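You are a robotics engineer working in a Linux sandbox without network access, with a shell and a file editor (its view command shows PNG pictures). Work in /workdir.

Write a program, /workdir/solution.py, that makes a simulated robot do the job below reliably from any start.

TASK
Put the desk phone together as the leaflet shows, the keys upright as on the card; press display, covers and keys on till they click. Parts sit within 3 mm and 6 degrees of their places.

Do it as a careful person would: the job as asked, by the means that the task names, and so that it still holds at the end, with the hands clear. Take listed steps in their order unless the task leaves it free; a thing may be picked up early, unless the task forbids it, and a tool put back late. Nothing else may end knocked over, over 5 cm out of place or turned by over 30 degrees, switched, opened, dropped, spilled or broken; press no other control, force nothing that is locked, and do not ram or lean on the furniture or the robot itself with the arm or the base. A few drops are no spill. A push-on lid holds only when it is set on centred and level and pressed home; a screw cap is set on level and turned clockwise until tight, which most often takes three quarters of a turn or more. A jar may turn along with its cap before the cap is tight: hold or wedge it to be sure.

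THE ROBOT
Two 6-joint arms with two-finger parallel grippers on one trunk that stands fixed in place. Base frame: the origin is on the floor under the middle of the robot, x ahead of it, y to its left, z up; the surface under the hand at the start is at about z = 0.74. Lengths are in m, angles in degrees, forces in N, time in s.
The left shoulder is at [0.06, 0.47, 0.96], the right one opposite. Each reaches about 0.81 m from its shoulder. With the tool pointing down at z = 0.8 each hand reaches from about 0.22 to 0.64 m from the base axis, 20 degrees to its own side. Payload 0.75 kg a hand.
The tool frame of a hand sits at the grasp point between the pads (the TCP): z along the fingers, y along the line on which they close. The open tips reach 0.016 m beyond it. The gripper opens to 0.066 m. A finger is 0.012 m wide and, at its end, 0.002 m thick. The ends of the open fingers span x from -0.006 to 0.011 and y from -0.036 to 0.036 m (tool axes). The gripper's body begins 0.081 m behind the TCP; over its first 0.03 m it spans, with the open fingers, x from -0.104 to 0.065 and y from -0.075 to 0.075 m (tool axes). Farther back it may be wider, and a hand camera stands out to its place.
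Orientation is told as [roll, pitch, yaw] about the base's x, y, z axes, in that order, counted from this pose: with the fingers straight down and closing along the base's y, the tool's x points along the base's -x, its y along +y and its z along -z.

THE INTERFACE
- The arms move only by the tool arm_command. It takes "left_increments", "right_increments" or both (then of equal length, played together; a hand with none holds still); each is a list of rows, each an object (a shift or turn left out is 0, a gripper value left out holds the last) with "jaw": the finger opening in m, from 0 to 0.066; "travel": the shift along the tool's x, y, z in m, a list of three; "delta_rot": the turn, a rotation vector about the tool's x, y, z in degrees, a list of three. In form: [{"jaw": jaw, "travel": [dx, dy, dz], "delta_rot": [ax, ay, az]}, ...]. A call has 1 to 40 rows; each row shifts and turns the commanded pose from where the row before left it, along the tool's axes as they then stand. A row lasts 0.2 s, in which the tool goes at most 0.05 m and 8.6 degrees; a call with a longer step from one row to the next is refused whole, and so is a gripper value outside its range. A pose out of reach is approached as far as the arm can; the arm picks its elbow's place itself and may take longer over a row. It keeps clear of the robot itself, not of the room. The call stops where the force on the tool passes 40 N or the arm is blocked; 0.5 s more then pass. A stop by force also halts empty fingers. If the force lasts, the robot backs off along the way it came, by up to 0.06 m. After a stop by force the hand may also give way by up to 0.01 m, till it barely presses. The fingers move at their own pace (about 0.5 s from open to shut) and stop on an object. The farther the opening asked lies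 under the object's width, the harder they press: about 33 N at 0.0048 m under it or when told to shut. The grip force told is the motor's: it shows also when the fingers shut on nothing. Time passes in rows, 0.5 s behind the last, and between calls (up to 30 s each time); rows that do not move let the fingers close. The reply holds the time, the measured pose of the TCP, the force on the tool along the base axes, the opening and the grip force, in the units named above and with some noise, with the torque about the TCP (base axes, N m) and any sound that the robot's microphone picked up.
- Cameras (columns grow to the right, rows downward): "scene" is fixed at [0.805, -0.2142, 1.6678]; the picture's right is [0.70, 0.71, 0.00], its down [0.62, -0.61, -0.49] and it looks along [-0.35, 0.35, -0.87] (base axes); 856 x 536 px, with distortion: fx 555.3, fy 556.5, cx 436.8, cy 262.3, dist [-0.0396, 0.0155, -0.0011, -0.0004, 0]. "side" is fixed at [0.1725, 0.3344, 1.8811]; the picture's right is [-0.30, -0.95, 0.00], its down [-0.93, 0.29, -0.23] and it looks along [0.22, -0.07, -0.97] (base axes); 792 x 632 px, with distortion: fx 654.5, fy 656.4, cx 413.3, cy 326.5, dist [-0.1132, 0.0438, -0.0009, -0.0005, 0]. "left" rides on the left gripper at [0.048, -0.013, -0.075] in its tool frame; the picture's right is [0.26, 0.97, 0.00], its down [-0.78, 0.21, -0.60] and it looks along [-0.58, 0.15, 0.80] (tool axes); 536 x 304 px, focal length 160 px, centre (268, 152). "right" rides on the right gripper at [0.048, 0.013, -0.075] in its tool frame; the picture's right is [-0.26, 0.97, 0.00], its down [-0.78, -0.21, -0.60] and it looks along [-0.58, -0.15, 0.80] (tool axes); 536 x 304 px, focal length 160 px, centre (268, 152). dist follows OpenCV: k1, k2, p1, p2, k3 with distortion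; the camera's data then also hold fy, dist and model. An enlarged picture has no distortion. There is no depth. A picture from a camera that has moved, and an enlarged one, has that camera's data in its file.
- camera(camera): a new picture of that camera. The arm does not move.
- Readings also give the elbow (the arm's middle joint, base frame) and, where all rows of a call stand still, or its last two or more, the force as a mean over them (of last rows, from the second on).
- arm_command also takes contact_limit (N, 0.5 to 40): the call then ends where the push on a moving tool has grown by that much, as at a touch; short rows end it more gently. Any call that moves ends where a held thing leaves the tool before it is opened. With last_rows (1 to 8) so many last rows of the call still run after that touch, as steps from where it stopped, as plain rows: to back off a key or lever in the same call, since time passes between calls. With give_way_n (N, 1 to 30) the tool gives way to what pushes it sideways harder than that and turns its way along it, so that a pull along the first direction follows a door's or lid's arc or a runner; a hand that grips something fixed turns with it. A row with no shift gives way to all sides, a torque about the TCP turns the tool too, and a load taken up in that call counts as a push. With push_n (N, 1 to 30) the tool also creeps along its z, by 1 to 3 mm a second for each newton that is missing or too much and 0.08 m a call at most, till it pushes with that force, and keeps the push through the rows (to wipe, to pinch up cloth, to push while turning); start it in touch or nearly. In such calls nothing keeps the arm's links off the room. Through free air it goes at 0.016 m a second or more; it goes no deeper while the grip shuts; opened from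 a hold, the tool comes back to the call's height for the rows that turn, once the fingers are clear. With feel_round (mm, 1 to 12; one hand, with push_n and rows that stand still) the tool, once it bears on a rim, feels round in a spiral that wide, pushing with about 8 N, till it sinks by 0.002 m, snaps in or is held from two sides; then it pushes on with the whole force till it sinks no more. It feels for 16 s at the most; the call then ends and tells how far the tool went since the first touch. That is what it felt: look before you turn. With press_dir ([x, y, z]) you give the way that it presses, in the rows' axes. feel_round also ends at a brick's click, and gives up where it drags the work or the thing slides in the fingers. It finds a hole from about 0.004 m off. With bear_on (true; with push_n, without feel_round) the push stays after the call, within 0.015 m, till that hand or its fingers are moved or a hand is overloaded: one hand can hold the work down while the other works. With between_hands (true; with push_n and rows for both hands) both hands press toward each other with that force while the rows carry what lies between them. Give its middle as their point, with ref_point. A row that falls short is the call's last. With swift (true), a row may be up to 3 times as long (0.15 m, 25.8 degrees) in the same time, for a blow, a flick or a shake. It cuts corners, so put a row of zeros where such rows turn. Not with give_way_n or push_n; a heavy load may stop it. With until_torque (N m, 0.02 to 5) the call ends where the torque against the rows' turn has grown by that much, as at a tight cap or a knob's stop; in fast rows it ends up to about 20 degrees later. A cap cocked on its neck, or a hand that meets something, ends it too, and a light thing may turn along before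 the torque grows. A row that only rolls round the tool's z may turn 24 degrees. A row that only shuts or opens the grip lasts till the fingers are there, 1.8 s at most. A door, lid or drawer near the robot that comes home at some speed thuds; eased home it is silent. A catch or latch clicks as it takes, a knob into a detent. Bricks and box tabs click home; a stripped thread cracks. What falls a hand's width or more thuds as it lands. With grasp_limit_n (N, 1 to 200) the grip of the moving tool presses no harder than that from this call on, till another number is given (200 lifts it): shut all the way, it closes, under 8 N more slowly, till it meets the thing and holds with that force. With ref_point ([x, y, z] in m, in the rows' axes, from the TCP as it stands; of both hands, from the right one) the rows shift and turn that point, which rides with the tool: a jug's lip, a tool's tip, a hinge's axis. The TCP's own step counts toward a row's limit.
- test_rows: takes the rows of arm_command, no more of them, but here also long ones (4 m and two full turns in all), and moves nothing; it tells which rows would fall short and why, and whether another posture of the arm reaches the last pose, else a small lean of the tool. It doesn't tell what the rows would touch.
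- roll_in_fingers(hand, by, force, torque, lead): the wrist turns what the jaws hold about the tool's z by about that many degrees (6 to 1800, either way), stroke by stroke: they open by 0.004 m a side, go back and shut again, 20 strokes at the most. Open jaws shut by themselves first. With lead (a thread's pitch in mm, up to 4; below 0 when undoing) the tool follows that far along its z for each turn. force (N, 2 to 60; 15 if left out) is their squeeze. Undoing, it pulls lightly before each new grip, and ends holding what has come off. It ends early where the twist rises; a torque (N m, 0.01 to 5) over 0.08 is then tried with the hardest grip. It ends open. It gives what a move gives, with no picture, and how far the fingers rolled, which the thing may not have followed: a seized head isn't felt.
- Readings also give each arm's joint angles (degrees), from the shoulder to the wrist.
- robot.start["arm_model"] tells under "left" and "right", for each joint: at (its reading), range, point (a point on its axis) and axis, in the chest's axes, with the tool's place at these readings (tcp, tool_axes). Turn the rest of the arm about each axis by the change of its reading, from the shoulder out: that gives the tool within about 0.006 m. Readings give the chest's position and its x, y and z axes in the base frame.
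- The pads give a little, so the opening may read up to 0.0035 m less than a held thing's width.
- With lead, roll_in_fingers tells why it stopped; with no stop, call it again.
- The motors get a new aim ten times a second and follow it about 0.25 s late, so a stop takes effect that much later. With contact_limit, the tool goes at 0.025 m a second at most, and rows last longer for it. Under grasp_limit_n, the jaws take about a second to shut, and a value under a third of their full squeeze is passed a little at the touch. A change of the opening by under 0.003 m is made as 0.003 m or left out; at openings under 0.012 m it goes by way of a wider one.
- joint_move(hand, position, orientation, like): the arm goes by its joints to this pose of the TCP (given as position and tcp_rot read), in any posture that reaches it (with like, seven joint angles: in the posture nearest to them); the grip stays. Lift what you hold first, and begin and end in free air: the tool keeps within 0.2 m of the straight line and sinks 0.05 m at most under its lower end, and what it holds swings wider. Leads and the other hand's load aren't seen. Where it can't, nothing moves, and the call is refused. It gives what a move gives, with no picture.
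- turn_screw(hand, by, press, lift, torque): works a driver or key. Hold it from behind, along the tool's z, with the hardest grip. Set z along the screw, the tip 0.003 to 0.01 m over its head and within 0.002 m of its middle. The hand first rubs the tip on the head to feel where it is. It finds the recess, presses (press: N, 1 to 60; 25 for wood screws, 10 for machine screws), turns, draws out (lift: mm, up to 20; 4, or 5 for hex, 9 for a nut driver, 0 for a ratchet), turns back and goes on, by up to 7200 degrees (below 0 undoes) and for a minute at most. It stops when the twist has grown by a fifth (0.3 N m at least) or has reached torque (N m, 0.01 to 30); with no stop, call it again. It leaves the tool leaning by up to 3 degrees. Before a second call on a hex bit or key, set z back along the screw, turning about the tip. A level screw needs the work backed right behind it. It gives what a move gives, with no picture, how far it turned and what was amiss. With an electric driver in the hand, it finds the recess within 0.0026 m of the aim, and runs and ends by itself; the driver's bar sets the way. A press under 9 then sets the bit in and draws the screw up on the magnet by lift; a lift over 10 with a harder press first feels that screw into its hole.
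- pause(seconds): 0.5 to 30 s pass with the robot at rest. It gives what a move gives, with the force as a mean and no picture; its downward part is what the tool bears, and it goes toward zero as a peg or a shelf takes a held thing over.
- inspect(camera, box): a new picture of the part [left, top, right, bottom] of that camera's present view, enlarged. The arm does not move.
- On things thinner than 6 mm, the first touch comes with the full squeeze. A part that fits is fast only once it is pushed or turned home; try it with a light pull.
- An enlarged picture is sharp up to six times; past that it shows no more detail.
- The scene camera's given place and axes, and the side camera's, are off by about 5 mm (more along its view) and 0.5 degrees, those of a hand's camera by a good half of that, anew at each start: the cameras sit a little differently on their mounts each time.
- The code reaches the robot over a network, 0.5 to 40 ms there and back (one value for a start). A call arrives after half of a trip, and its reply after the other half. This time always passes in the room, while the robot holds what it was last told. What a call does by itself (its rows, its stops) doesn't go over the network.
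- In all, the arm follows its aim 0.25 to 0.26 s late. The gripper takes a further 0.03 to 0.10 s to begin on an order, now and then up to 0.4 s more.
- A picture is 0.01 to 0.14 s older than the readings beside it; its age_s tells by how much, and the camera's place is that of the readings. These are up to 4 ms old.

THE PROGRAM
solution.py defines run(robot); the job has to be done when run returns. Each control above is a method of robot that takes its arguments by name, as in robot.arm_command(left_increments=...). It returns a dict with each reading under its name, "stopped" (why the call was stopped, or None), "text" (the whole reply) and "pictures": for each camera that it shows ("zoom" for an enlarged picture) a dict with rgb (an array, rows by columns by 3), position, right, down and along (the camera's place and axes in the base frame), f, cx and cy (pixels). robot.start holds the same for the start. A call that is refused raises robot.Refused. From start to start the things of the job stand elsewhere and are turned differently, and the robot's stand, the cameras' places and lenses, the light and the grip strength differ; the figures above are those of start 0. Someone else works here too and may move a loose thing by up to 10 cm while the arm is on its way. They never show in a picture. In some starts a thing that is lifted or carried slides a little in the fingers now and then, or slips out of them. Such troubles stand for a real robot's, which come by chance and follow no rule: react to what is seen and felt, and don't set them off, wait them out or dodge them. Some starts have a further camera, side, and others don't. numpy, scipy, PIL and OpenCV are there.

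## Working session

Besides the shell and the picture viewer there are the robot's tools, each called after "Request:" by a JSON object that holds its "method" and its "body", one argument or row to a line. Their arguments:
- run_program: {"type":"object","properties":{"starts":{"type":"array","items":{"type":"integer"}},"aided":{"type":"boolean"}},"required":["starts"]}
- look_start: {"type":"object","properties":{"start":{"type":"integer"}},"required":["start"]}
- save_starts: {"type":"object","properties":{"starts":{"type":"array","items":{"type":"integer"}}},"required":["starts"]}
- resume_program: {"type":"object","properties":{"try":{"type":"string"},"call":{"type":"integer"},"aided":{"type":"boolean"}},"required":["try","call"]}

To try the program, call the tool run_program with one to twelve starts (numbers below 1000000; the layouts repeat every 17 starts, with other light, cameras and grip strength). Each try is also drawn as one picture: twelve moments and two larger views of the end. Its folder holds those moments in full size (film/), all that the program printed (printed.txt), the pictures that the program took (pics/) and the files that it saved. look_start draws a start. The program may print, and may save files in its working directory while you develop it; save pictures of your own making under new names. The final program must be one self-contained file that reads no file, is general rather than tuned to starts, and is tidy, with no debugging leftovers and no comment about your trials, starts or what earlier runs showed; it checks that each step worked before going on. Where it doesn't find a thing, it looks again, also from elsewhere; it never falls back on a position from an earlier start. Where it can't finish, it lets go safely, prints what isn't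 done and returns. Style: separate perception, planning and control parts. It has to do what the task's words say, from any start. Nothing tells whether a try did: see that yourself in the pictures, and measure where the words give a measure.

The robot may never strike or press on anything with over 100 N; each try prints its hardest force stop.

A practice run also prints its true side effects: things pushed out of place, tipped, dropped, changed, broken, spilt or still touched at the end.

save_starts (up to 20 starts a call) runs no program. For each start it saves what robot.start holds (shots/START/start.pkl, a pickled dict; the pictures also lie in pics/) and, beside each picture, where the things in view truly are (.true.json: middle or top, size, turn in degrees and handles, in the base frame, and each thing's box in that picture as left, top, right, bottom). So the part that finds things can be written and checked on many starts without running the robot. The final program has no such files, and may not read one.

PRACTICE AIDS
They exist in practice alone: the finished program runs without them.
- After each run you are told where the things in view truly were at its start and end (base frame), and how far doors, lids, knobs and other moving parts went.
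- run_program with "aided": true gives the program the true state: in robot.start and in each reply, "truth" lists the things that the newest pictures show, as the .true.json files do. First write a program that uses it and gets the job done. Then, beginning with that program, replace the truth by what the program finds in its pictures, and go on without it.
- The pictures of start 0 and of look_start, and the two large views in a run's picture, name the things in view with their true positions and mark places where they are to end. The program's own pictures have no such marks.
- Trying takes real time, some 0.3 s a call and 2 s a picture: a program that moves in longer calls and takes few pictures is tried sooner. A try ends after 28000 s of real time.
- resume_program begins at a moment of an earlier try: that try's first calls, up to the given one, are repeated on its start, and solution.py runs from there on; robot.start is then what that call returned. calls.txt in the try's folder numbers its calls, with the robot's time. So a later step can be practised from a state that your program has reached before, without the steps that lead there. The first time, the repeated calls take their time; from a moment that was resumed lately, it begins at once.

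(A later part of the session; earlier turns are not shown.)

```bash
cd /workdir; cat src/a_geometry.py src/b_shapes.py src/c_parts.py
```

```text
"""Assembles the desk phone: board, plunger, speaker, display, covers, keys and handset.

Lengths are in millimetres, angles in radians unless a name says degrees; poses are 4 x 4
matrices. The file has five parts: geometry, part models, perception, control, planning.
"""
import copy
import functools
import itertools
from dataclasses import dataclass, field, replace

import cv2
import numpy as np
from scipy.fft import irfft2, rfft2
from scipy.ndimage import minimum_filter1d
from scipy.optimize import least_squares, linear_sum_assignment
from scipy.spatial.transform import Rotation

# ======================================================================================
# Geometry
# ======================================================================================

DEG = np.pi / 180
UP = np.array([0.0, 0.0, 1.0])
FINGERS_DOWN = np.diag([-1.0, 1.0, -1.0])
TABLE = 740.0


def rot(vector):
    return cv2.Rodrigues(np.asarray(vector, float))[0]


def rot_vector(matrix):
    return Rotation.from_matrix(matrix[:3, :3]).as_rotvec()


def rot_y(angle):
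    c, s = np.cos(angle), np.sin(angle)
    return np.array([[c, 0, s], [0, 1, 0], [-s, 0, c]])


def rot_z(angle):
    c, s = np.cos(angle), np.sin(angle)
    return np.array([[c, -s, 0], [s, c, 0], [0, 0, 1]])


def pose(place=(0, 0, 0), turn=None):
    result = np.eye(4)
    result[:3, 3] = place
    if turn is not None:
        result[:3, :3] = turn
    return result


def flat_pose(x, y, z, yaw):
    return pose((x, y, z), rot_z(yaw))


def inverse(frame):
    return pose(-frame[:3, 3] @ frame[:3, :3], frame[:3, :3].T)


def carry(frame, points):
    return np.asarray(points, float) @ frame[:3, :3].T + frame[:3, 3]


def shifted(frame, offset):
    result = frame.copy()
    result[..., :3, 3] += offset
    return result


def raised(frame, height):
    return shifted(frame, height * UP)


def levelled(frame, z=TABLE):
    return flat_pose(frame[0, 3], frame[1, 3], z, yaw_of(frame))


def turned_about(point, vector):
    turn = rot(vector)
    return pose(point - turn @ point, turn)


def yaw_of(frame):
    return np.arctan2(frame[1, 0] - frame[0, 1], frame[0, 0] + frame[1, 1])


def tilt_of(frame):
    return np.arccos(np.clip(frame[2, 2], -1, 1))


def wrap(angle):
    return (angle + np.pi) % (2 * np.pi) - np.pi


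def norm(vector):
    return np.linalg.norm(vector, axis=-1)


def unit(vector):
    return vector / np.maximum(norm(vector), 1e-9)[..., None]


def gap_between(a, b):
    """Distance and angle from one pose to another."""
    return norm(a[:3, 3] - b[:3, 3]), norm(rot_vector(a[:3, :3].T @ b[:3, :3]))


def eased(rows):
    """Shares of a way for that many rows at full pace, with a gentle start and end."""
    count = int(np.ceil(rows)) + 1
    pace = np.minimum(np.minimum(np.arange(count) + 0.6, (count - np.arange(count)) * 0.6 - 0.2), 1)
    return np.cumsum(pace) / pace.sum()


class Kinematics:
    """One arm: waist, shoulder, elbow and a wrist whose three axes meet."""

    UPPER, FORE, HAND = 305.9, 300.0, 199.7
    STRETCH = 0.9925  # share of the arm's full length that its elbow's limit leaves
    LOWEST = np.array([-175, -92.7, 14, -125, 10, -175]) * DEG
    HIGHEST = np.array([175, 81.3, 166.7, 125, 126, 175]) * DEG

    def __init__(self, shoulder):
        self.shoulder = np.asarray(shoulder, float)

    def tool(self, q):
        upper = rot_z(q[0]) @ rot_y(q[1])
        fore = upper @ rot_y(q[2])
        hand = fore @ rot_z(q[3]) @ rot_y(q[4]) @ rot_z(q[5])
        reach = self.UPPER * upper[:, 2] + self.FORE * fore[:, 2] + self.HAND * hand[:, 2]
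        return pose(self.shoulder + reach, hand)

    def joints(self, tool, longest=1.0):
        """Joint angles for poses, elbow up; beyond reach, those of the stretched arm."""
        x, y, z = np.moveaxis(tool[..., :3, 3] - self.HAND * tool[..., :3, 2] - self.shoulder, -1, 0)
        span = np.minimum(np.sqrt(x * x + y * y + z * z), longest * (self.UPPER + self.FORE))
        slope = np.arctan2(np.hypot(x, y), z)

        def corner(near, far):
            return np.arccos(np.clip((near**2 + span**2 - far**2) / (2 * near * span), -1, 1))

        waist = np.arctan2(y, x)
        upper = slope - corner(self.UPPER, self.FORE)
        fore = slope + corner(self.FORE, self.UPPER)
        rows = np.moveaxis(tool[..., :3, :3], (-2, -1), (0, 1))
        out = np.cos(waist) * rows[0] + np.sin(waist) * rows[1]
        side = np.cos(waist) * rows[1] - np.sin(waist) * rows[0]
        across = np.cos(fore) * out - np.sin(fore) * rows[2]
        ahead = np.sin(fore) * out + np.cos(fore) * rows[2]
        return np.stack([waist, upper, fore - upper, np.arctan2(side[2], across[2]),
                         np.arccos(np.clip(ahead[2], -1, 1)), np.arctan2(ahead[1], -ahead[0])], -1)

    def room(self, q):
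        """How far the joints are from their ends, a straight elbow and a straight wrist."""
        return np.minimum(q - self.LOWEST, self.HIGHEST - q).min(-1)


# ======================================================================================
# Part models: solids for what hides what, edges for what a picture shows
# ======================================================================================

ANY, HUE, LIT = 0, 1, 2  # an edge shows as any step, a change of hue, or a lit top against shade


@dataclass
class Solid:
    """A box or an upright cylinder with softened edges; hollows are cut out of it."""
    low: np.ndarray
    high: np.ndarray
    soft: float = 0.0
    circular: bool = False
    hollows: tuple = ()
    foot: float = 1.0  # how much its lowest edges count in a fit
    weight: float = 1.0
    step: int = ANY

    def crossing(self, origin, rays):
        """Where each ray enters and leaves the outer body, as shares of its length."""
        rays = np.where(np.abs(rays) < 1e-9, 1e-9, rays)
        a, b = (self.low - origin) / rays, (self.high - origin) / rays
        enter, leave = np.minimum(a, b).max(1), np.maximum(a, b).min(1)
        if self.circular:
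            offset = origin[..., :2] - (self.low + self.high)[:2] / 2
            radius = (self.high[0] - self.low[0]) / 2
            square = (rays[:, :2] ** 2).sum(1)
            middle = -(rays[:, :2] * offset).sum(1) / square
            spread = middle**2 - ((offset**2).sum(-1) - radius**2) / square
            half = np.where(spread > 0, np.sqrt(np.abs(spread)), -1.0)
            enter, leave = np.maximum(enter, middle - half), np.minimum(leave, middle + half)
        return enter, leave

    def distance(self, points):
        """How far points lie outside it, by the nearest face; negative within."""
        beyond = np.abs(points - (self.low + self.high) / 2) - (self.high - self.low) / 2
        if self.circular:
            radius = (self.high[0] - self.low[0]) / 2
            beyond[..., :2] = norm(beyond[..., :2] + radius)[..., None] - radius
        distance = np.minimum(beyond.max(-1), 0) + norm(np.maximum(beyond, 0))
        for hollow in self.hollows:
            distance = np.maximum(distance, -hollow.distance(points))
        return distance

    def hides(self, eye, points):
        rays = points - eye
        enter, leave = self.crossing(eye, rays)
        enter, leave = np.maximum(enter, 0), np.minimum(leave, 1)
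        hidden = enter < leave
        for hollow in self.hollows:
            a, b = hollow.crossing(eye, rays)
            hidden &= (a > enter + 1e-6) | (b < leave - 1e-6)
        return hidden


def box(size, z, at=(0, 0), **more):
    half = np.array(size) / 2
    return Solid(np.append(np.subtract(at, half), z[0]), np.append(np.add(at, half), z[1]), **more)


def cylinder(diameter, z, at=(0, 0), **more):
    return box((diameter, diameter), z, at, circular=True, **more)


def outline(solid, spacing):
    """Points round a solid's plan, with their outward normals and the side they lie on."""
    middle, half = (solid.low + solid.high)[:2] / 2, (solid.high - solid.low)[:2] / 2
    if solid.circular:
        angle = np.linspace(0, 2 * np.pi, int(round(2 * np.pi * half[0] / spacing / 4)) * 4, False)
        normals = np.c_[np.cos(angle), np.sin(angle)]
        return middle + half[0] * normals, normals
    points, normals = [], []
    for axis, sign in itertools.product((0, 1), (-1, 1)):
        length = max(half[1 - axis] - solid.soft - 0.4, 0.3)
        share = spread_over(2 * length, spacing)
        normal = np.zeros((len(share), 2))
        normal[:, axis] = sign
        point = middle + normal * half
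        point[:, 1 - axis] += length * (2 * share - 1)
        points.append(point)
        normals.append(normal)
    return np.vstack(points), np.vstack(normals)


def spread_over(length, spacing):
    count = max(int(round(length / spacing)), 3)
    return (np.arange(count) + 0.5) / count


class Shape:
    """A part: its solids, and samples of its edges and of the outlines printed on it.

    Each sample has a place, the normals of the two faces that meet there, the radius they
    are softened by, a weight and a kind of step. A print has the same normal twice.
    """

    def __init__(self, solids, prints=(), spacing=2.5):
        self.solids = solids
        rows = []

        def add(points, along, first, second, soft, weight, step=ANY):
            columns = [np.broadcast_to(v, points.shape) for v in (points, along, first, second)]
            if weight > 0:
                rows.append(np.c_[(*columns, np.full((len(points), 3), (soft, weight, step)))])

        def ring(solid, z, facing, outward, soft, weight):
            points, normals = outline(solid, spacing)
            points, normals = np.c_[points, np.full(len(points), z)], np.c_[normals, 0 * points[:, 0]]
            second = outward * normals if outward else facing * UP
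            step = solid.step if facing > 0 or solid.step == HUE else ANY
            add(points, np.cross(UP, normals) * (outward or 1), facing * UP, second, soft, weight, step)

        for solid in solids:
            (x0, y0, z0), (x1, y1, z1) = solid.low, solid.high
            ring(solid, z1, 1, 1, solid.soft, solid.weight)
            ring(solid, z0, -1, 1, solid.soft, solid.weight * solid.foot)
            clear = z1 - z0 - 2 * solid.soft - 0.8
            if not solid.circular and clear > 2:
                heights = z0 + solid.soft + 0.4 + clear * spread_over(clear, spacing)
                for (x, nx), (y, ny) in itertools.product(((x0, -1), (x1, 1)), ((y0, -1), (y1, 1))):
                    points = np.c_[np.full((len(heights), 2), (x, y)), heights]
                    add(points, UP, (nx, 0, 0), (0, ny, 0), solid.soft, solid.weight)
            for hollow in solid.hollows:
                weight = solid.weight * hollow.weight
                ring(hollow, z1, 1, -1, hollow.soft, weight)
                if hollow.low[2] <= z0:
                    ring(hollow, z0, -1, -1, hollow.soft, weight * hollow.foot)
        for mark in prints:
            ring(mark, mark.high[2], 1, 0, 0.0, mark.weight)
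        table = np.vstack(rows)
        self.points, self.along, self.first, self.second = (table[:, i:i + 3] for i in (0, 3, 6, 9))
        self.soft, self.weight, self.step = table[:, 12:].T
        self.low = np.min([s.low for s in solids], 0)
        self.high = np.max([s.high for s in solids], 0)
        self.middle = (self.low + self.high) / 2
        self.corners = np.array(list(itertools.product(*zip(self.low, self.high))))

    def distance(self, points):
        return np.min([solid.distance(points) for solid in self.solids], 0)

    def plan_distance(self, points):
        """The same for its footprint, in which only holes that go right through are left out."""
        distances = []
        for solid in self.solids:
            holes = tuple(replace(h, low=h.low - 99 * UP, high=h.high + 99 * UP)
                          for h in solid.hollows if h.low[2] <= solid.low[2])
            column = replace(solid, low=solid.low - 50 * UP, high=solid.high + 50 * UP, hollows=holes)
            distances.append(column.distance(points))
        return np.min(distances, 0)

    def hides(self, eye, points):
        hidden = np.zeros(len(points), bool)
        for solid in self.solids:
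            hidden |= solid.hides(eye, points)
        return hidden

    def edges_from(self, eye):
        """Where each edge sample appears from an eye, a point just off it, its weight and step.

        A softened edge shows where the sight line grazes it, or midway if both faces show.
        """
        sight = unit(eye - self.points)
        a, b = (sight * self.first).sum(1), (sight * self.second).sum(1)
        ridge = self.first + self.second
        grazed = unit(np.cross(self.along, sight))
        grazed *= np.sign((grazed * ridge).sum(1))[:, None]
        both = np.minimum(a, b) > 0.02
        normal = np.where(both[:, None], unit(ridge), grazed)
        points = self.points + self.soft[:, None] * (normal - ridge)
        weight = self.weight * (np.maximum(a, b) > 0.08) * np.where(both & (self.soft > 0), 0.5, 1)
        return points, self.points + 0.15 * ridge, weight, np.where(both & (self.step == HUE), LIT, self.step)


def stem_place(column, row):
    """Middle of a key stem on the board; row 0 lies next to the display."""
    return np.array([-12 + 26.0 * (column - 1), -32 + 23.0 * (1.5 - row)])


TUB = Shape([
    box((210, 180), (0.5, 24), soft=1, foot=0.3, step=HUE, hollows=(
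        box((52.6, 174.8), (6, 25), (-76.1, 0), soft=1, step=LIT),
        box((146.8, 174.8), (6, 25), (29, 0), soft=1, step=LIT))),
    *[box((129.5, 4.5), (6, 8.5), (29, y), foot=0, weight=0.6, step=LIT) for y in (75, 12, -32, -75)],
    cylinder(46.5, (6, 9.5), (-76, -28), foot=0, step=LIT,
             hollows=(cylinder(39, (0, 20), (-76, -28), foot=0, step=LIT),)),
    box((28.5, 22.5), (6, 10.7), (-76, 20), foot=0, step=LIT,
        hollows=(box((23, 17), (0, 20), (-76, 20), foot=0, step=LIT),)),
], spacing=3)
BOARD = Shape([
    box((145, 173), (0, 1.6), foot=0.3),
    box((77, 91), (1.6, 14.1), (-12, -32), soft=0.3, foot=0),
    *[box((8, 5), (14.1, 22.6), stem_place(c, r), soft=1, foot=0) for c in range(3) for r in range(4)],
    box((30, 7), (1.6, 8.4), (0, 55), soft=1, foot=0),
    box((22, 50), (1.6, 13.4), (52, -10), soft=0.4, foot=0),
    box((14, 14), (1.6, 3.4), (52, -58), foot=0),
], spacing=3)
KEYPAD_COVER = Shape([
    box((152, 180), (5, 13), soft=0.8, foot=0.5, step=LIT, hollows=(
        box((99.1, 39.1), (0, 14), (0, 55), soft=0.8, step=LIT),
        box((80.4, 94), (0, 14), (-12.1, -31.9), soft=0.8, step=LIT)))], spacing=3)
CRADLE_COVER = Shape([
    box((58, 180), (5, 18), soft=1.2, foot=0.5, step=HUE, hollows=(
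        box((47.4, 49.6), (9, 19), (0, 58.1), soft=1.2, step=LIT),
        box((47.4, 37.5), (9, 19), (0, -64), soft=1.2, step=LIT),
        box((16.5, 11.3), (0, 19), (0, 20), soft=1.2, step=LIT)))],
    [box((35.6, 2.2), (0, 18), (0, -2.35 - 5 * i), weight=0.3) for i in range(8)])
DISPLAY = Shape([box((96, 36), (0, 20), soft=1, foot=0.5)], [box((86, 27), (0, 20.2))], 2)
PLUNGER = Shape([box((22, 16), (0, 12), soft=1, foot=0.5),
                 box((14, 9), (12, 35), soft=1.4, foot=0)], spacing=1.2)
SPEAKER = Shape([cylinder(38, (0, 17), soft=1.4, foot=0.5)],
                [cylinder(32.8, (0, 17.2)), cylinder(10.5, (0, 17.2), weight=0.5)], 1.5)
KEY = Shape([box((19, 16), (0, 15), soft=1, foot=0.5)], spacing=0.9)
HANDSET = Shape([box((46, 47), (0, 25.5), (0, 58.5), soft=4, foot=0.5),
                 box((46, 36), (0, 25.5), (0, -64), soft=4, foot=0.5),
                 box((36, 157), (19, 35), soft=3.5, foot=0.5)])


@dataclass(frozen=True)
class Grip:
    """Two faces to hold a part by: the middle between them, and the way that they face."""
    place: tuple
    facing: float  # degrees about z; 0 closes along y
    width: float
    overlap: float  # how far the fingertips reach past the middle
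    cost: float = 0.0


@dataclass(eq=False)
class Kind:
    name: str
    shape: Shape
    tint: tuple = None  # lightness, blueness and greenness against the table's
    turns: int = 1  # in how many ways round it looks and fits the same
    seat: tuple = (0, 0, 0)  # its place in the tub
    entry: float = 0.0  # how far above its seat it first meets what guides it
    clicks: bool = False
    grips: tuple = ()


KINDS = {kind.name: kind for kind in (
    Kind("tub", TUB),
    Kind("board", BOARD, (-0.52, -0.2, 0.32), 1, (29, 0, 9), 15, False, (
        Grip((52, -10, 8.5), 90, 22, 4.5), Grip((52, -10, 8.5), 0, 50, 4.5, 3))),
    Kind("keypad cover", KEYPAD_COVER, (0.34, -0.32, -0.03), 1, (29, 0, 19), 7, True, (
        Grip((52, 0, 10), 90, 48, 3.2), Grip((52, 0, 11), 90, 48, 2.5, 1), Grip((8, 25.3, 10), 0, 20.4, 3.5, 1))),
    Kind("cradle cover", CRADLE_COVER, (-0.17, -0.28, -0.04), 1, (-76, 0, 19), 17, True, (
        Grip((0, 0, 13), 90, 58, 5), Grip((0, 0, 14.5), 90, 58, 3.5, 1))),
    Kind("handset", HANDSET, (-0.69, -0.35, -0.03), 1, (-76, 0, 28), 9, False, (
        Grip((0, 0, 28), 90, 36, 7),)),
    Kind("display", DISPLAY, (0.15, -0.38, 0.09), 2, (29, 55, 12), 6, True, (
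        Grip((0, 0, 14), 0, 36, 6),)),
    Kind("speaker", SPEAKER, (-0.49, -0.34, -0.03), 12, (-76, -28, 6), 4, False, (
        Grip((0, 0, 12.5), 0, 38, 4), Grip((0, 0, 13.5), 0, 38, 3, 1))),
    Kind("plunger", PLUNGER, (-0.47, -1.18, -0.43), 2, (-76, 20, 6), 5, False, (
        Grip((0, 0, 28), 0, 9, 6), Grip((0, 0, 28), 90, 14, 6))),
    Kind("key", KEY, (0.29, -0.44, 0), 1, (29, 0, 24), 7.6, True, (
        Grip((0, 0, 11.5), 0, 16, 3.5), Grip((0, 0, 11.5), 90, 19, 3.5),
        Grip((0, 0, 12.3), 0, 16, 2.5, 1), Grip((0, 0, 12.3), 90, 19, 2.5, 1))),
)}
KEY_LAYOUT = "123456789*0#"
```

```bash
cd /workdir; cat src/d_fit.py src/e_hand.py src/f_detect.py
```

```text
# ======================================================================================
# Perception
# ======================================================================================

class View:
    """A picture without distortion, and its camera's pose in the frame that fits work in."""

    def __init__(self, picture, camera=None):
        self.rgb = picture["rgb"]
        self.f, self.centre = picture["f"], np.array([picture["cx"], picture["cy"]]) - 0.5
        self.size = np.array(self.rgb.shape[1::-1])
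        self.camera = camera_pose(picture) if camera is None else camera
        self.covered = np.zeros(self.rgb.shape[:2], bool)
        self.maps, self._tones = None, {}

    @property
    def eye(self):
        return self.camera[:3, 3]

    def pixels(self, points):
        local = (points - self.eye) @ self.camera[:3, :3]
        return self.f * local[..., :2] / np.maximum(local[..., 2:], 1e-3) + self.centre

    def rays(self, pixels):
        flat = (np.asarray(pixels, float) - self.centre) / self.f
        return np.concatenate([flat, np.ones_like(flat[..., :1])], -1) @ self.camera[:3, :3].T

    def on_level(self, pixels, z):
        rays = self.rays(pixels)
        return self.eye + rays * ((z - self.eye[2]) / np.minimum(rays[..., 2:], -1e-3))

    def shows(self, pixels, margin=2):
        inside = ((pixels >= margin) & (pixels <= self.size - 1 - margin)).all(-1)
        column, row = np.moveaxis(np.clip(pixels, 0, self.size - 1).round().astype(int), -1, 0)
        return inside & ~self.covered[row, column]

    def behind(self, shape, frame):
        """The same view with all that a body covers, and a little more, left out."""
        rows, columns = np.mgrid[1:self.size[1]:3, 1:self.size[0]:3]
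        ends = self.eye + 900 * self.rays(np.c_[columns.ravel(), rows.ravel()])
        hidden = shape.hides(*(carry(inverse(frame), points) for points in (self.eye, ends)))
        mask = cv2.resize(hidden.reshape(rows.shape).astype(np.uint8), None, fx=3, fy=3, interpolation=cv2.INTER_NEAREST)
        view = copy.copy(self)
        view.maps, view.covered = None, self.covered.copy()
        common = tuple(slice(n) for n in np.minimum(mask.shape, self.covered.shape))
        view.covered[common] |= cv2.dilate(mask, np.ones((5, 5), np.uint8))[common] > 0
        return view

    def tones(self, blur):
        """The picture on a scale where a step means the same in light and in shade."""
        if blur not in self._tones:
            smooth = cv2.GaussianBlur(self.rgb.astype(np.float32), (0, 0), blur)
            self._tones[blur] = np.log(smooth + np.float32(40))
        return self._tones[blur]


def camera_pose(picture):
    axes = np.array([picture["right"], picture["down"], picture["along"]], float).T
    return pose(1000 * np.array(picture["position"]), Rotation.from_matrix(axes).as_matrix())


def sample(image, pixels):
    pixels = np.asarray(pixels, np.float32)
    return cv2.remap(image, pixels[..., 0], pixels[..., 1], cv2.INTER_LINEAR,
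                     borderMode=cv2.BORDER_REPLICATE)


def visible_edges(view, bodies, screens=()):
    """Edge samples of (shape, pose) bodies that neither they nor the screens hide."""
    found = []
    for number, (shape, frame) in enumerate(bodies):
        points, probes, weight, step = shape.edges_from(carry(inverse(frame), view.eye))
        points, probes = carry(frame, points), carry(frame, probes)
        keep = np.flatnonzero((weight > 0) & view.shows(view.pixels(points)))
        for other, place in (*bodies, *screens):
            back = inverse(place)
            keep = keep[~other.hides(carry(back, view.eye), carry(back, probes[keep]))]
        found.append((points[keep], shape.along[keep] @ frame[:3, :3].T, weight[keep], step[keep],
                      np.c_[np.full(len(keep), number), keep]))
    return [np.concatenate(column) for column in zip(*found)]


def across_edges(view, points, along):
    """Pixels of edge samples, and unit steps along and across the edge in the picture."""
    pixels = view.pixels(points)
    tangent = unit(view.pixels(points + 0.2 * along) - pixels)
    return pixels, tangent, tangent[:, ::-1] * (1, -1)


def steps_across(view, pixels, tangent, normal, kinds, reach):
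    """The four clearest colour steps across each sample: their offsets and strengths."""
    stride = 0.5 if reach <= 4 else 1.0
    offsets = np.arange(-reach - 2 * stride, reach + 2.1 * stride, stride)
    line = pixels[:, None] + offsets[None, :, None] * normal[:, None]
    tones = view.tones(0.8 if reach <= 8 else 1.3)
    profile = sum(sample(tones, line + k * tangent[:, None]) for k in (-3, -1.5, 0, 1.5, 3)) / 5
    change = (profile[:, 2:] - profile[:, :-2]) / (2 * stride)
    grey = change.mean(-1, keepdims=True)
    slope = np.select([kinds[:, None] == HUE, kinds[:, None] == LIT],
                      [3 * norm(change - grey), 2.5 * np.maximum(grey[..., 0], 0)], norm(change))
    before, here, after = slope[:, :-2], slope[:, 1:-1], slope[:, 2:]
    peak = np.where((here > before) & (here >= after) & view.shows(line[:, 2:-2], 1), here, 0)
    best = np.argsort(-peak, 1)[:, :4]
    before, here, after, peak = (np.take_along_axis(v, best, 1) for v in (before, here, after, peak))
    fine = 0.5 * (before - after) / np.minimum(before - 2 * here + after, -1e-9)
    strength = peak**2 / (peak**2 + 0.05**2) * (0.25 + 0.75 * peak / (peak.max(1, keepdims=True) + 1e-9))
    return offsets[2:-2][best] + np.clip(fine, -0.5, 0.5) * stride, strength


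def nearest_step(offsets, strength, moved, sigma):
    """Residual to the step that each sample most likely belongs to, and the trust in it."""
    miss = offsets - moved[:, None]
    like = strength * np.exp(-0.5 * (miss / sigma) ** 2)
    total = like.sum(1)
    return (like * miss).sum(1) / (total + 1e-9), total / (total + 0.15)


def pixel_slopes(view, points, normal, pivot):
    """How far a sample moves across its edge for a shift, and for a turn about the pivot."""
    local = (points - view.eye) @ view.camera[:3, :3]
    slope = np.c_[normal, -(normal * local[:, :2]).sum(1) / local[:, 2]] * (view.f / local[:, 2:])
    slope = slope @ view.camera[:3, :3].T
    return np.c_[slope, np.cross(points - pivot, slope)]


@dataclass
class Fit:
    """The rigid motion that lays bodies onto their pictures, and how well it does."""
    motion: np.ndarray
    support: float = 0.0  # share of the visible edge samples that found their edge
    samples: float = 0.0
    information: np.ndarray = field(default_factory=lambda: np.zeros((6, 6)))


def spread(shift, turn_degrees, axes=np.eye(3)):
    """Covariance of a motion about its pivot, from standard deviations along given axes."""
    both = np.kron(np.eye(2), axes[:3, :3])
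    sigma = np.r_[np.broadcast_to(shift, 3), np.broadcast_to(turn_degrees, 3) * DEG]
    return both @ np.diag(sigma**2) @ both.T


def motion_from(step, pivot):
    return shifted(turned_about(pivot, step[3:]), step[:3])


def step_from(motion, pivot):
    return np.r_[carry(motion, pivot) - pivot, rot_vector(motion)]


def refine(views, bodies, pivot, prior, screens=(), start=np.eye(4), reaches=(9, 5, 3)):
    """Pulls the bodies' edges onto the pictures' nearest steps, ever more narrowly."""
    fit, stiffness = Fit(start), np.linalg.inv(prior)
    for reach in reaches:
        moved = [(shape, fit.motion @ frame) for shape, frame in bodies]
        centre, found = carry(fit.motion, pivot), []
        for view in views:
            points, along, weight, kinds, _ = visible_edges(view, moved, screens)
            if len(points):
                pixels, tangent, normal = across_edges(view, points, along)
                found.append((*steps_across(view, pixels, tangent, normal, kinds, reach),
                              pixel_slopes(view, points, normal, centre), weight))
        if not found:
            return Fit(fit.motion)
        offsets, strength, slopes, weight = (np.concatenate(column) for column in zip(*found))
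        so_far, step = step_from(fit.motion, pivot), np.zeros(6)
        for sigma in np.geomspace(reach / 2, max(reach / 5, 0.8), 5):
            miss, trust = nearest_step(offsets, strength, slopes @ step, sigma)
            weighted = slopes.T * (trust * weight / (6 * sigma**2))
            information = weighted @ slopes
            step += np.linalg.solve(information + stiffness, weighted @ miss - stiffness @ (so_far + step))
        fit = Fit(motion_from(step, centre) @ fit.motion, trust @ weight / weight.sum(),
                  weight.sum(), information)
    return fit


def edge_maps(view):
    """For eight directions, how clearly a step runs through each pixel; and wider spreads."""
    tones = view.tones(1.0)
    gx, gy = cv2.Sobel(tones, -1, 1, 0, scale=1 / 8), cv2.Sobel(tones, -1, 0, 1, scale=1 / 8)
    xx, xy, yy = (cv2.transform(v, np.ones((1, 3))) for v in (gx * gx, gx * gy, gy * gy))
    power = np.sqrt((xx - yy) ** 2 + 4 * xy**2)
    clear = power / (power + np.float32(0.035**2))
    blind = view.covered.copy()
    blind[[0, -1]], blind[:, [0, -1]] = True, True
    cosine, sine = (xx - yy) / (power + 1e-9), 2 * xy / (power + 1e-9)
    maps = {1: [], 2: [], 4: []}
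    for angle in np.arange(8) * np.pi / 4:
        layer = clear * np.maximum(2 * (cosine * np.float32(np.cos(angle)) + sine * np.float32(np.sin(angle))) - 1, 0)
        layer[blind] = 0
        for level, stack in maps.items():
            if level > 1:
                layer = cv2.dilate(layer, np.ones((3, 3), np.uint8))[::2, ::2]
            stack.append(cv2.GaussianBlur(layer, (0, 0), 1.0))
    for level, stack in maps.items():
        maps[level] = np.array(stack)
        maps[level][:, blind[::level, ::level]] = 0.2
    return maps


def search(view, bodies, pivot, prior, screens=(), keep=3):
    """The likeliest motions within a wide prior, by trying many and narrowing down."""
    points, along, weight, *_ = visible_edges(view, bodies, screens)
    if len(points) < 12:
        return []
    chosen = np.searchsorted(np.cumsum(weight), (np.arange(120) + 0.5) / 120 * weight.sum())
    points, along = points[chosen], along[chosen]
    normal = across_edges(view, points, along)[2]
    slopes = pixel_slopes(view, points, normal, pivot)
    stiffness, random = np.linalg.inv(prior), np.random.default_rng(0)
    if view.maps is None:
        view.maps = edge_maps(view)
    ends = np.vstack([points, points + along]).T.astype(np.float32) - pivot[:, None].astype(np.float32)

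    def scores(steps, level):
        turns = view.camera[:3, :3].T @ Rotation.from_rotvec(steps[:, 3:]).as_matrix()
        shifts = (pivot + steps[:, :3] - view.eye) @ view.camera[:3, :3]
        local = turns.astype(np.float32) @ ends + shifts[:, :, None].astype(np.float32)
        scale = np.float32(view.f) / np.maximum(local[:, 2], 1)
        (u, u2), (v, v2) = (np.split(local[:, i] * scale + np.float32(view.centre[i]), 2, 1) for i in (0, 1))
        direction = (np.arctan2(u - u2, v2 - v) * (8 / np.pi) + 16.5).astype(int) % 8
        maps = view.maps[level]
        row = np.clip(v / level + 0.5, 0, maps.shape[1] - 1).astype(int)
        column = np.clip(u / level + 0.5, 0, maps.shape[2] - 1).astype(int)
        return maps[direction, row, column].mean(1) - 0.004 * ((steps @ stiffness) * steps).sum(1)

    def apart(steps, count, pixels):
        images, picked = steps @ slopes.T, []
        left = np.ones(len(steps), bool)
        while left.any() and len(picked) < count:
            picked.append(left.argmax())
            left &= ((images - images[picked[-1]]) ** 2).mean(1) > pixels**2
        return steps[picked]

    steps = random.multivariate_normal(np.zeros(6), 1.4 * prior, 2500)
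    for level, jitter, parents in ((4, 7, 30), (4, 4, 24), (2, 3, 16), (2, 2, 10), (1, 1.2, 6)):
        steps = apart(steps[np.argsort(-scores(steps, level))[:300]], parents, jitter)
        near = np.linalg.inv(3 * stiffness + 4 * slopes.T @ slopes / len(slopes) / jitter**2)
        children = np.repeat(steps, 50, 0) + random.multivariate_normal(np.zeros(6), near, 50 * len(steps))
        steps = np.vstack([steps, children])
    steps = apart(steps[np.argsort(-scores(steps, 1))], keep, 3)
    return [motion_from(step, pivot) for step in steps]


def locate(views, bodies, pivot, prior, screens=()):
    """Searches the first view widely, then refines the best guesses on all views."""
    starts = search(views[0], bodies, pivot, prior, screens)
    fits = [refine(views, bodies, pivot, prior, screens, start, (6, 3)) for start in starts]
    if not fits:
        return Fit(np.eye(4))
    best = max(fits, key=lambda fit: fit.support)
    return refine(views, bodies, pivot, prior, screens, best.motion, (4, 3))


class Fingers:
    """The two wedge-shaped fingers in the tool frame, at a given opening."""

    TIP = np.array([4.0, 0.0, 15.3])  # middle of the line between the fingertips
    # Points are (x, distance outward of the tip's inner edge, z).
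    LINES = (((8.82, 1.57, 15.57), (14.61, 15.26, -14.43), 25),
             ((-0.74, -0.18, 14.8), (-18.78, 4.9, -35.2), 30),
             ((0.26, -0.18, 14.8), (7.82, 0.08, 15.57), 14),
             ((9.4, 0.38, 12.57), (16.53, 4.14, -24.43), 12))
    # Convex pieces as rows of (x, z, inner face, outer face): blade, knuckle and root.
    PIECES = (((8.9, 15.6, 0, 1.5), (-0.8, 14.9, -0.2, 1.5), (19.5, -39, 5.5, 26.5),
               (-25.5, -53, 6.6, 28), (-23, -60, 7, 28), (20, -60, 7, 28)),
              tuple((20 + 8.7 * np.cos(a), -51 + 8.7 * np.sin(a), 6, 27.5) for a in np.arange(12) * np.pi / 6),
              ((20.5, -59, 7, 29), (-22, -59, 7, 29), (-22, -85, 7, 36), (17, -80, 7, 36)))

    def __init__(self, gap):
        def both(points):
            return [(np.array(points, float) + (0, gap / 2, 0)) * (1, side, 1) for side in (1, -1)]

        lines = [(a, b, count) for *ends, count in self.LINES for a, b in both(ends)]
        self.points = np.vstack([a + np.outer((np.arange(n) + 0.5) / n, b - a) for a, b, n in lines])
        self.along = np.vstack([np.tile(unit(b - a), (n, 1)) for a, b, n in lines])
        self.pieces = [hull for piece in self.PIECES
                       for hull in both([(x, y, z) for x, z, *faces in piece for y in faces])]

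    def edges_from(self, eye):
        return self.points, self.points, np.ones(len(self.points)), np.full(len(self.points), ANY)

    def hides(self, eye, points):
        return np.zeros(len(points), bool)

    def cover(self, view, tool):
        mask = np.zeros(view.covered.shape, np.uint8)
        for hull in self.pieces:
            pixels = np.clip(view.pixels(carry(tool, hull)), -20000, 20000)
            cv2.fillConvexPoly(mask, cv2.convexHull(pixels.round().astype(np.int32)), 1)
        width = 3 + 2 * round(view.f / 350)
        view.covered = cv2.dilate(mask, np.ones((width, width), np.uint8)) > 0


class Hand:
    """Where an arm's tool and camera truly are for given motor readings."""

    ERROR_SPREAD = np.r_[np.array([1, 0.5, 0.7, 2.5, 1.5, 4]) * DEG, 1.5, 1.5, 1.2]

    def __init__(self, side):
        sign = 1 if side == "left" else -1
        self.kinematics = Kinematics((60, 470 * sign, 960))
        along = unit(np.array([-0.5767, 0.1528 * sign, 0.8025]))
        right = unit(np.cross(along, UP))
        self.told_mount = pose((48.1, -12.9 * sign, -75), np.c_[right, np.cross(along, right), along])
        self.mount = self.told_mount
        self.errors = np.zeros(9)  # joint offsets, then a shift of the shoulder

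    def tool(self, q, errors=None):
        errors = self.errors if errors is None else errors
        return shifted(self.kinematics.tool(q + errors[:6]), errors[6:])

    def joints(self, tool):
        return self.kinematics.joints(shifted(tool, -self.errors[6:]), Kinematics.STRETCH) - self.errors[:6]

    def slopes(self, q, point):
        """How a point that rides on the tool shifts, and how the tool turns, with each joint."""
        tool = self.tool(q)
        return np.array([step_from(self.tool(q + nudge) @ inverse(tool), carry(tool, point))
                         for nudge in 1e-5 * np.eye(6)]).T / 1e-5

    def room(self, tool):
        return self.kinematics.room(self.joints(tool) + self.errors[:6])

    def line(self, start, end, stride):
        """Joint angles along a straight way of the tool, a stride apart."""
        distance, angle = gap_between(start, end)
        turn = rot_vector(inverse(start) @ end)
        return [self.joints(pose(start[:3, 3] + s * (end - start)[:3, 3], start[:3, :3] @ rot(s * turn)))
                for s in eased(max(distance / stride, angle / (7 * DEG)))]

    def swing(self, start, end):
        """Joint angles along a way on which all joints turn evenly."""
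        tools = [self.tool(start + s * (end - start)) for s in np.linspace(0, 1, 7)]
        distance, angle = 6 * np.max([gap_between(a, b) for a, b in zip(tools, tools[1:])], 0)
        return [start + s * (end - start) for s in eased(max(distance / 42, angle / (7.5 * DEG)))]

    def aimed(self, eye, target, back):
        """The tool's pose that shows a target clear of the fingers, its camera's side to the back."""
        z = unit(np.subtract(target, eye))
        x = unit(back - z * (z @ back))
        turn = np.c_[x, np.cross(z, x), z] @ rot_y(12 * DEG)
        return pose(eye - turn @ self.mount[:3, 3], turn)

    def told_tool(self, picture):
        return camera_pose(picture) @ inverse(self.told_mount)

    def view(self, picture, gap):
        q = self.kinematics.joints(self.told_tool(picture))
        view = View(picture, self.tool(q) @ self.mount)
        view.joints, view.tool = q, self.tool(q)
        Fingers(gap).cover(view, view.tool)
        return view

    def find_mount(self, pictures, gap):
        """Learns how the camera sits from where the fingers show in its pictures."""
        views = [View(picture, self.told_mount) for picture in pictures]
        fit = locate(views, [(Fingers(gap), np.eye(4))], self.told_mount[:3, 3], spread(3, 0.25))
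        if fit.support > 0.5:
            self.mount = inverse(fit.motion) @ self.told_mount
        return fit.support > 0.5


@dataclass
class Sighting:
    """A landmark's pose in a hand's camera, and a matrix that whitens errors against it."""
    hand: Hand
    joints: np.ndarray
    seen: np.ndarray
    whiten: np.ndarray

    @classmethod
    def of(cls, hand, view, found, information):
        """The information is that of a motion about the landmark's origin, in base axes."""
        axes = np.kron(np.eye(2), found[:3, :3])
        lever = np.eye(6)
        lever[:3, 3:] = -np.cross(np.eye(3), found[:3, 3] - view.eye)
        noise = np.linalg.inv(information + 1e-9 * np.eye(6)) + lever @ spread(0.3, 0.12) @ lever.T
        whiten = np.linalg.inv(np.linalg.cholesky(axes.T @ noise @ axes))
        return cls(hand, view.joints, inverse(view.camera) @ found, whiten)

    def miss(self, errors, landmark):
        off = inverse(self.hand.tool(self.joints, errors) @ self.hand.mount @ self.seen) @ landmark
        return self.whiten @ np.r_[off[:3, 3], cv2.Rodrigues(off[:3, :3])[0][:, 0]]


def calibrate(sightings, landmark):
    """Sets the hands' errors so that all sightings agree on one landmark that lies level."""
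    hands = list({id(s.hand): s.hand for s in sightings}.values())

    def placed(x):
        return flat_pose(x[0], x[1], landmark[2, 3], x[2])

    def misses(x):
        errors = x[3:].reshape(-1, 9) * Hand.ERROR_SPREAD
        each = [s.miss(errors[hands.index(s.hand)], placed(x)) for s in sightings]
        return np.concatenate([x[3:]] + [miss / (1 + miss @ miss / 12) ** 0.25 for miss in each])

    start = np.r_[landmark[:2, 3], yaw_of(landmark), np.ravel([h.errors / Hand.ERROR_SPREAD for h in hands])]
    x = least_squares(misses, start, x_scale="jac", max_nfev=25).x
    for hand, errors in zip(hands, x[3:].reshape(-1, 9)):
        hand.errors = errors * Hand.ERROR_SPREAD
    return placed(x)


def tints(view, pixels):
    """Lightness, blueness and greenness at pixels, on a scale of ratios."""
    r, g, b = np.moveaxis(np.log(sample(view.rgb, pixels) + np.float32(15)), -1, 0)
    return np.stack([(r + g + b) / 3, b - r, g - (r + b) / 2], -1)


class TableMap:
    """The table from above, merged from many views: where it is bare, and what tints lie on it."""

    CELL = 3.0
    LOW, HIGH = np.array([150.0, -620.0]), np.array([870.0, 916.0])

    def __init__(self, views):
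        x, y = np.meshgrid(*(np.arange(a, b, self.CELL) for a, b in zip(self.LOW, self.HIGH)), indexing="ij")
        self.places = np.stack([x, y, np.full_like(x, TABLE + 8)], -1)
        total, bare, tint = np.zeros(x.shape) + 1e-9, np.zeros(x.shape), np.zeros(self.places.shape)
        for view in views:
            pixels, steep = view.pixels(self.places), unit(view.eye - self.places)[..., 2]
            weight = view.shows(pixels) * (steep > 0.5) * steep**8
            seen = tints(view, pixels)
            near = seen[weight > 0.03]
            if len(near) < 300:
                continue
            blue = near[:, 1] - 2 * np.abs(near[:, 2] - np.median(near[:, 2]))
            seen -= np.median(near[blue > np.percentile(blue, 95) - 0.13], 0)
            unlike = np.hypot(np.minimum(seen[..., 1], 0), 1.3 * seen[..., 2])
            total += weight
            bare += weight * np.clip((0.24 - unlike) / 0.1, 0, 1)
            tint += weight[..., None] * seen
        self.seen = total > 1e-3
        self.taken = np.clip((0.6 - bare / total) / 0.45, 0, 1).astype(np.float32)
        self.tint = (tint / total[..., None]).astype(np.float32)
        self.claimed = np.zeros(x.shape, bool)

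    def under(self, shape, frame, margin):
        """The cells that a part's bounds, grown by a margin, lie over."""
        corners = carry(frame, shape.corners + margin * np.sign(shape.corners - shape.middle))
        cells = (16 * (corners[:, :2] - self.LOW) / self.CELL)[:, ::-1].round().astype(np.int32)
        return cv2.fillConvexPoly(np.zeros(self.taken.shape, np.uint8), cv2.convexHull(cells), 1, shift=4) > 0

    def claim(self, shape, frame):
        self.claimed |= self.under(shape, frame, 4)

    def candidates(self, shape, tint):
        """Poses at which an unclaimed patch has a part's footprint and tint, best first."""
        size = (shape.high - shape.low)[:2]
        half = int(norm(size) / 2 / self.CELL) + 5
        steps = np.arange(-half, half + 1) * self.CELL
        offsets = np.stack([*np.meshgrid(steps, steps, indexing="ij"), np.zeros((len(steps),) * 2)], -1)
        beyond = (np.abs(offsets[..., :2]) - size / 2).max(-1)
        inside, around = shape.plan_distance(offsets) < -1.5, (beyond > 4) & (beyond < 11)
        pattern = (inside / inside.sum() - around / around.sum()).astype(np.float32)
        taken = np.where(self.claimed, 0, self.taken)
        spectrum = rfft2(np.roll(taken, (-half, -half), (0, 1)))
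        best, best_yaw = np.zeros_like(taken), np.zeros_like(taken)
        for yaw in np.linspace(0, 360, int(max(size) / 3.5), False):
            turned = cv2.warpAffine(pattern, cv2.getRotationMatrix2D((half, half), yaw, 1), pattern.shape)
            score = irfft2(spectrum * rfft2(turned[::-1, ::-1], taken.shape))
            best_yaw[score > best], best = yaw * DEG, np.maximum(score, best)
        found = []
        while len(found) < 30 and best.max() > 0.5:
            cell = np.unravel_index(best.argmax(), best.shape)
            frame = flat_pose(*self.places[cell][:2], TABLE, float(best_yaw[cell]))
            cells = self.under(shape, frame, -2.5)
            seen = np.average(self.tint[cells], 0, taken[cells] + 1e-6)
            unlike = norm((seen - tint) * (0.6, 1, 1)) if tint else 0
            found.append((best[cell] - max(unlike - 0.2, 0), frame))
            best[self.under(shape, frame, min(size) / 2)] = -1
        return [frame for score, frame in sorted(found, key=lambda pair: -pair[0]) if score > 0.4]

    def blocked(self):
        """Cells off the table or under something large that is no part, as the leaflet is."""
        unknown = ((self.taken > 0.5) & ~self.claimed).astype(np.uint8)
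        return cv2.morphologyEx(unknown, cv2.MORPH_OPEN, np.ones((9, 9), np.uint8)) > 0

    def far_edge(self):
        """For each y of the map, the x at which the free top ends on the far side."""
        x = self.places[..., 0]
        return minimum_filter1d(np.where(self.blocked() & (x > 560), x, self.HIGH[0]).min(0), 11)


def key_face(view, frame):
    """The ink on a key's top as it reads in the key's own axes, 2 pixels a millimetre."""
    y, x = np.mgrid[6.875:-7:-0.25, -7.875:8:0.25]
    pixels = view.pixels(carry(frame, np.stack([x, y, np.full_like(x, KEY.high[2])], -1)))
    grey = sample(view.rgb, pixels).astype(np.float32).mean(-1)
    ink = np.clip(0.92 - grey / (np.percentile(grey, 80) + 1), 0, 1) * view.shows(pixels)
    return cv2.resize(ink.astype(np.float32), None, fx=0.5, fy=0.5, interpolation=cv2.INTER_AREA)
```

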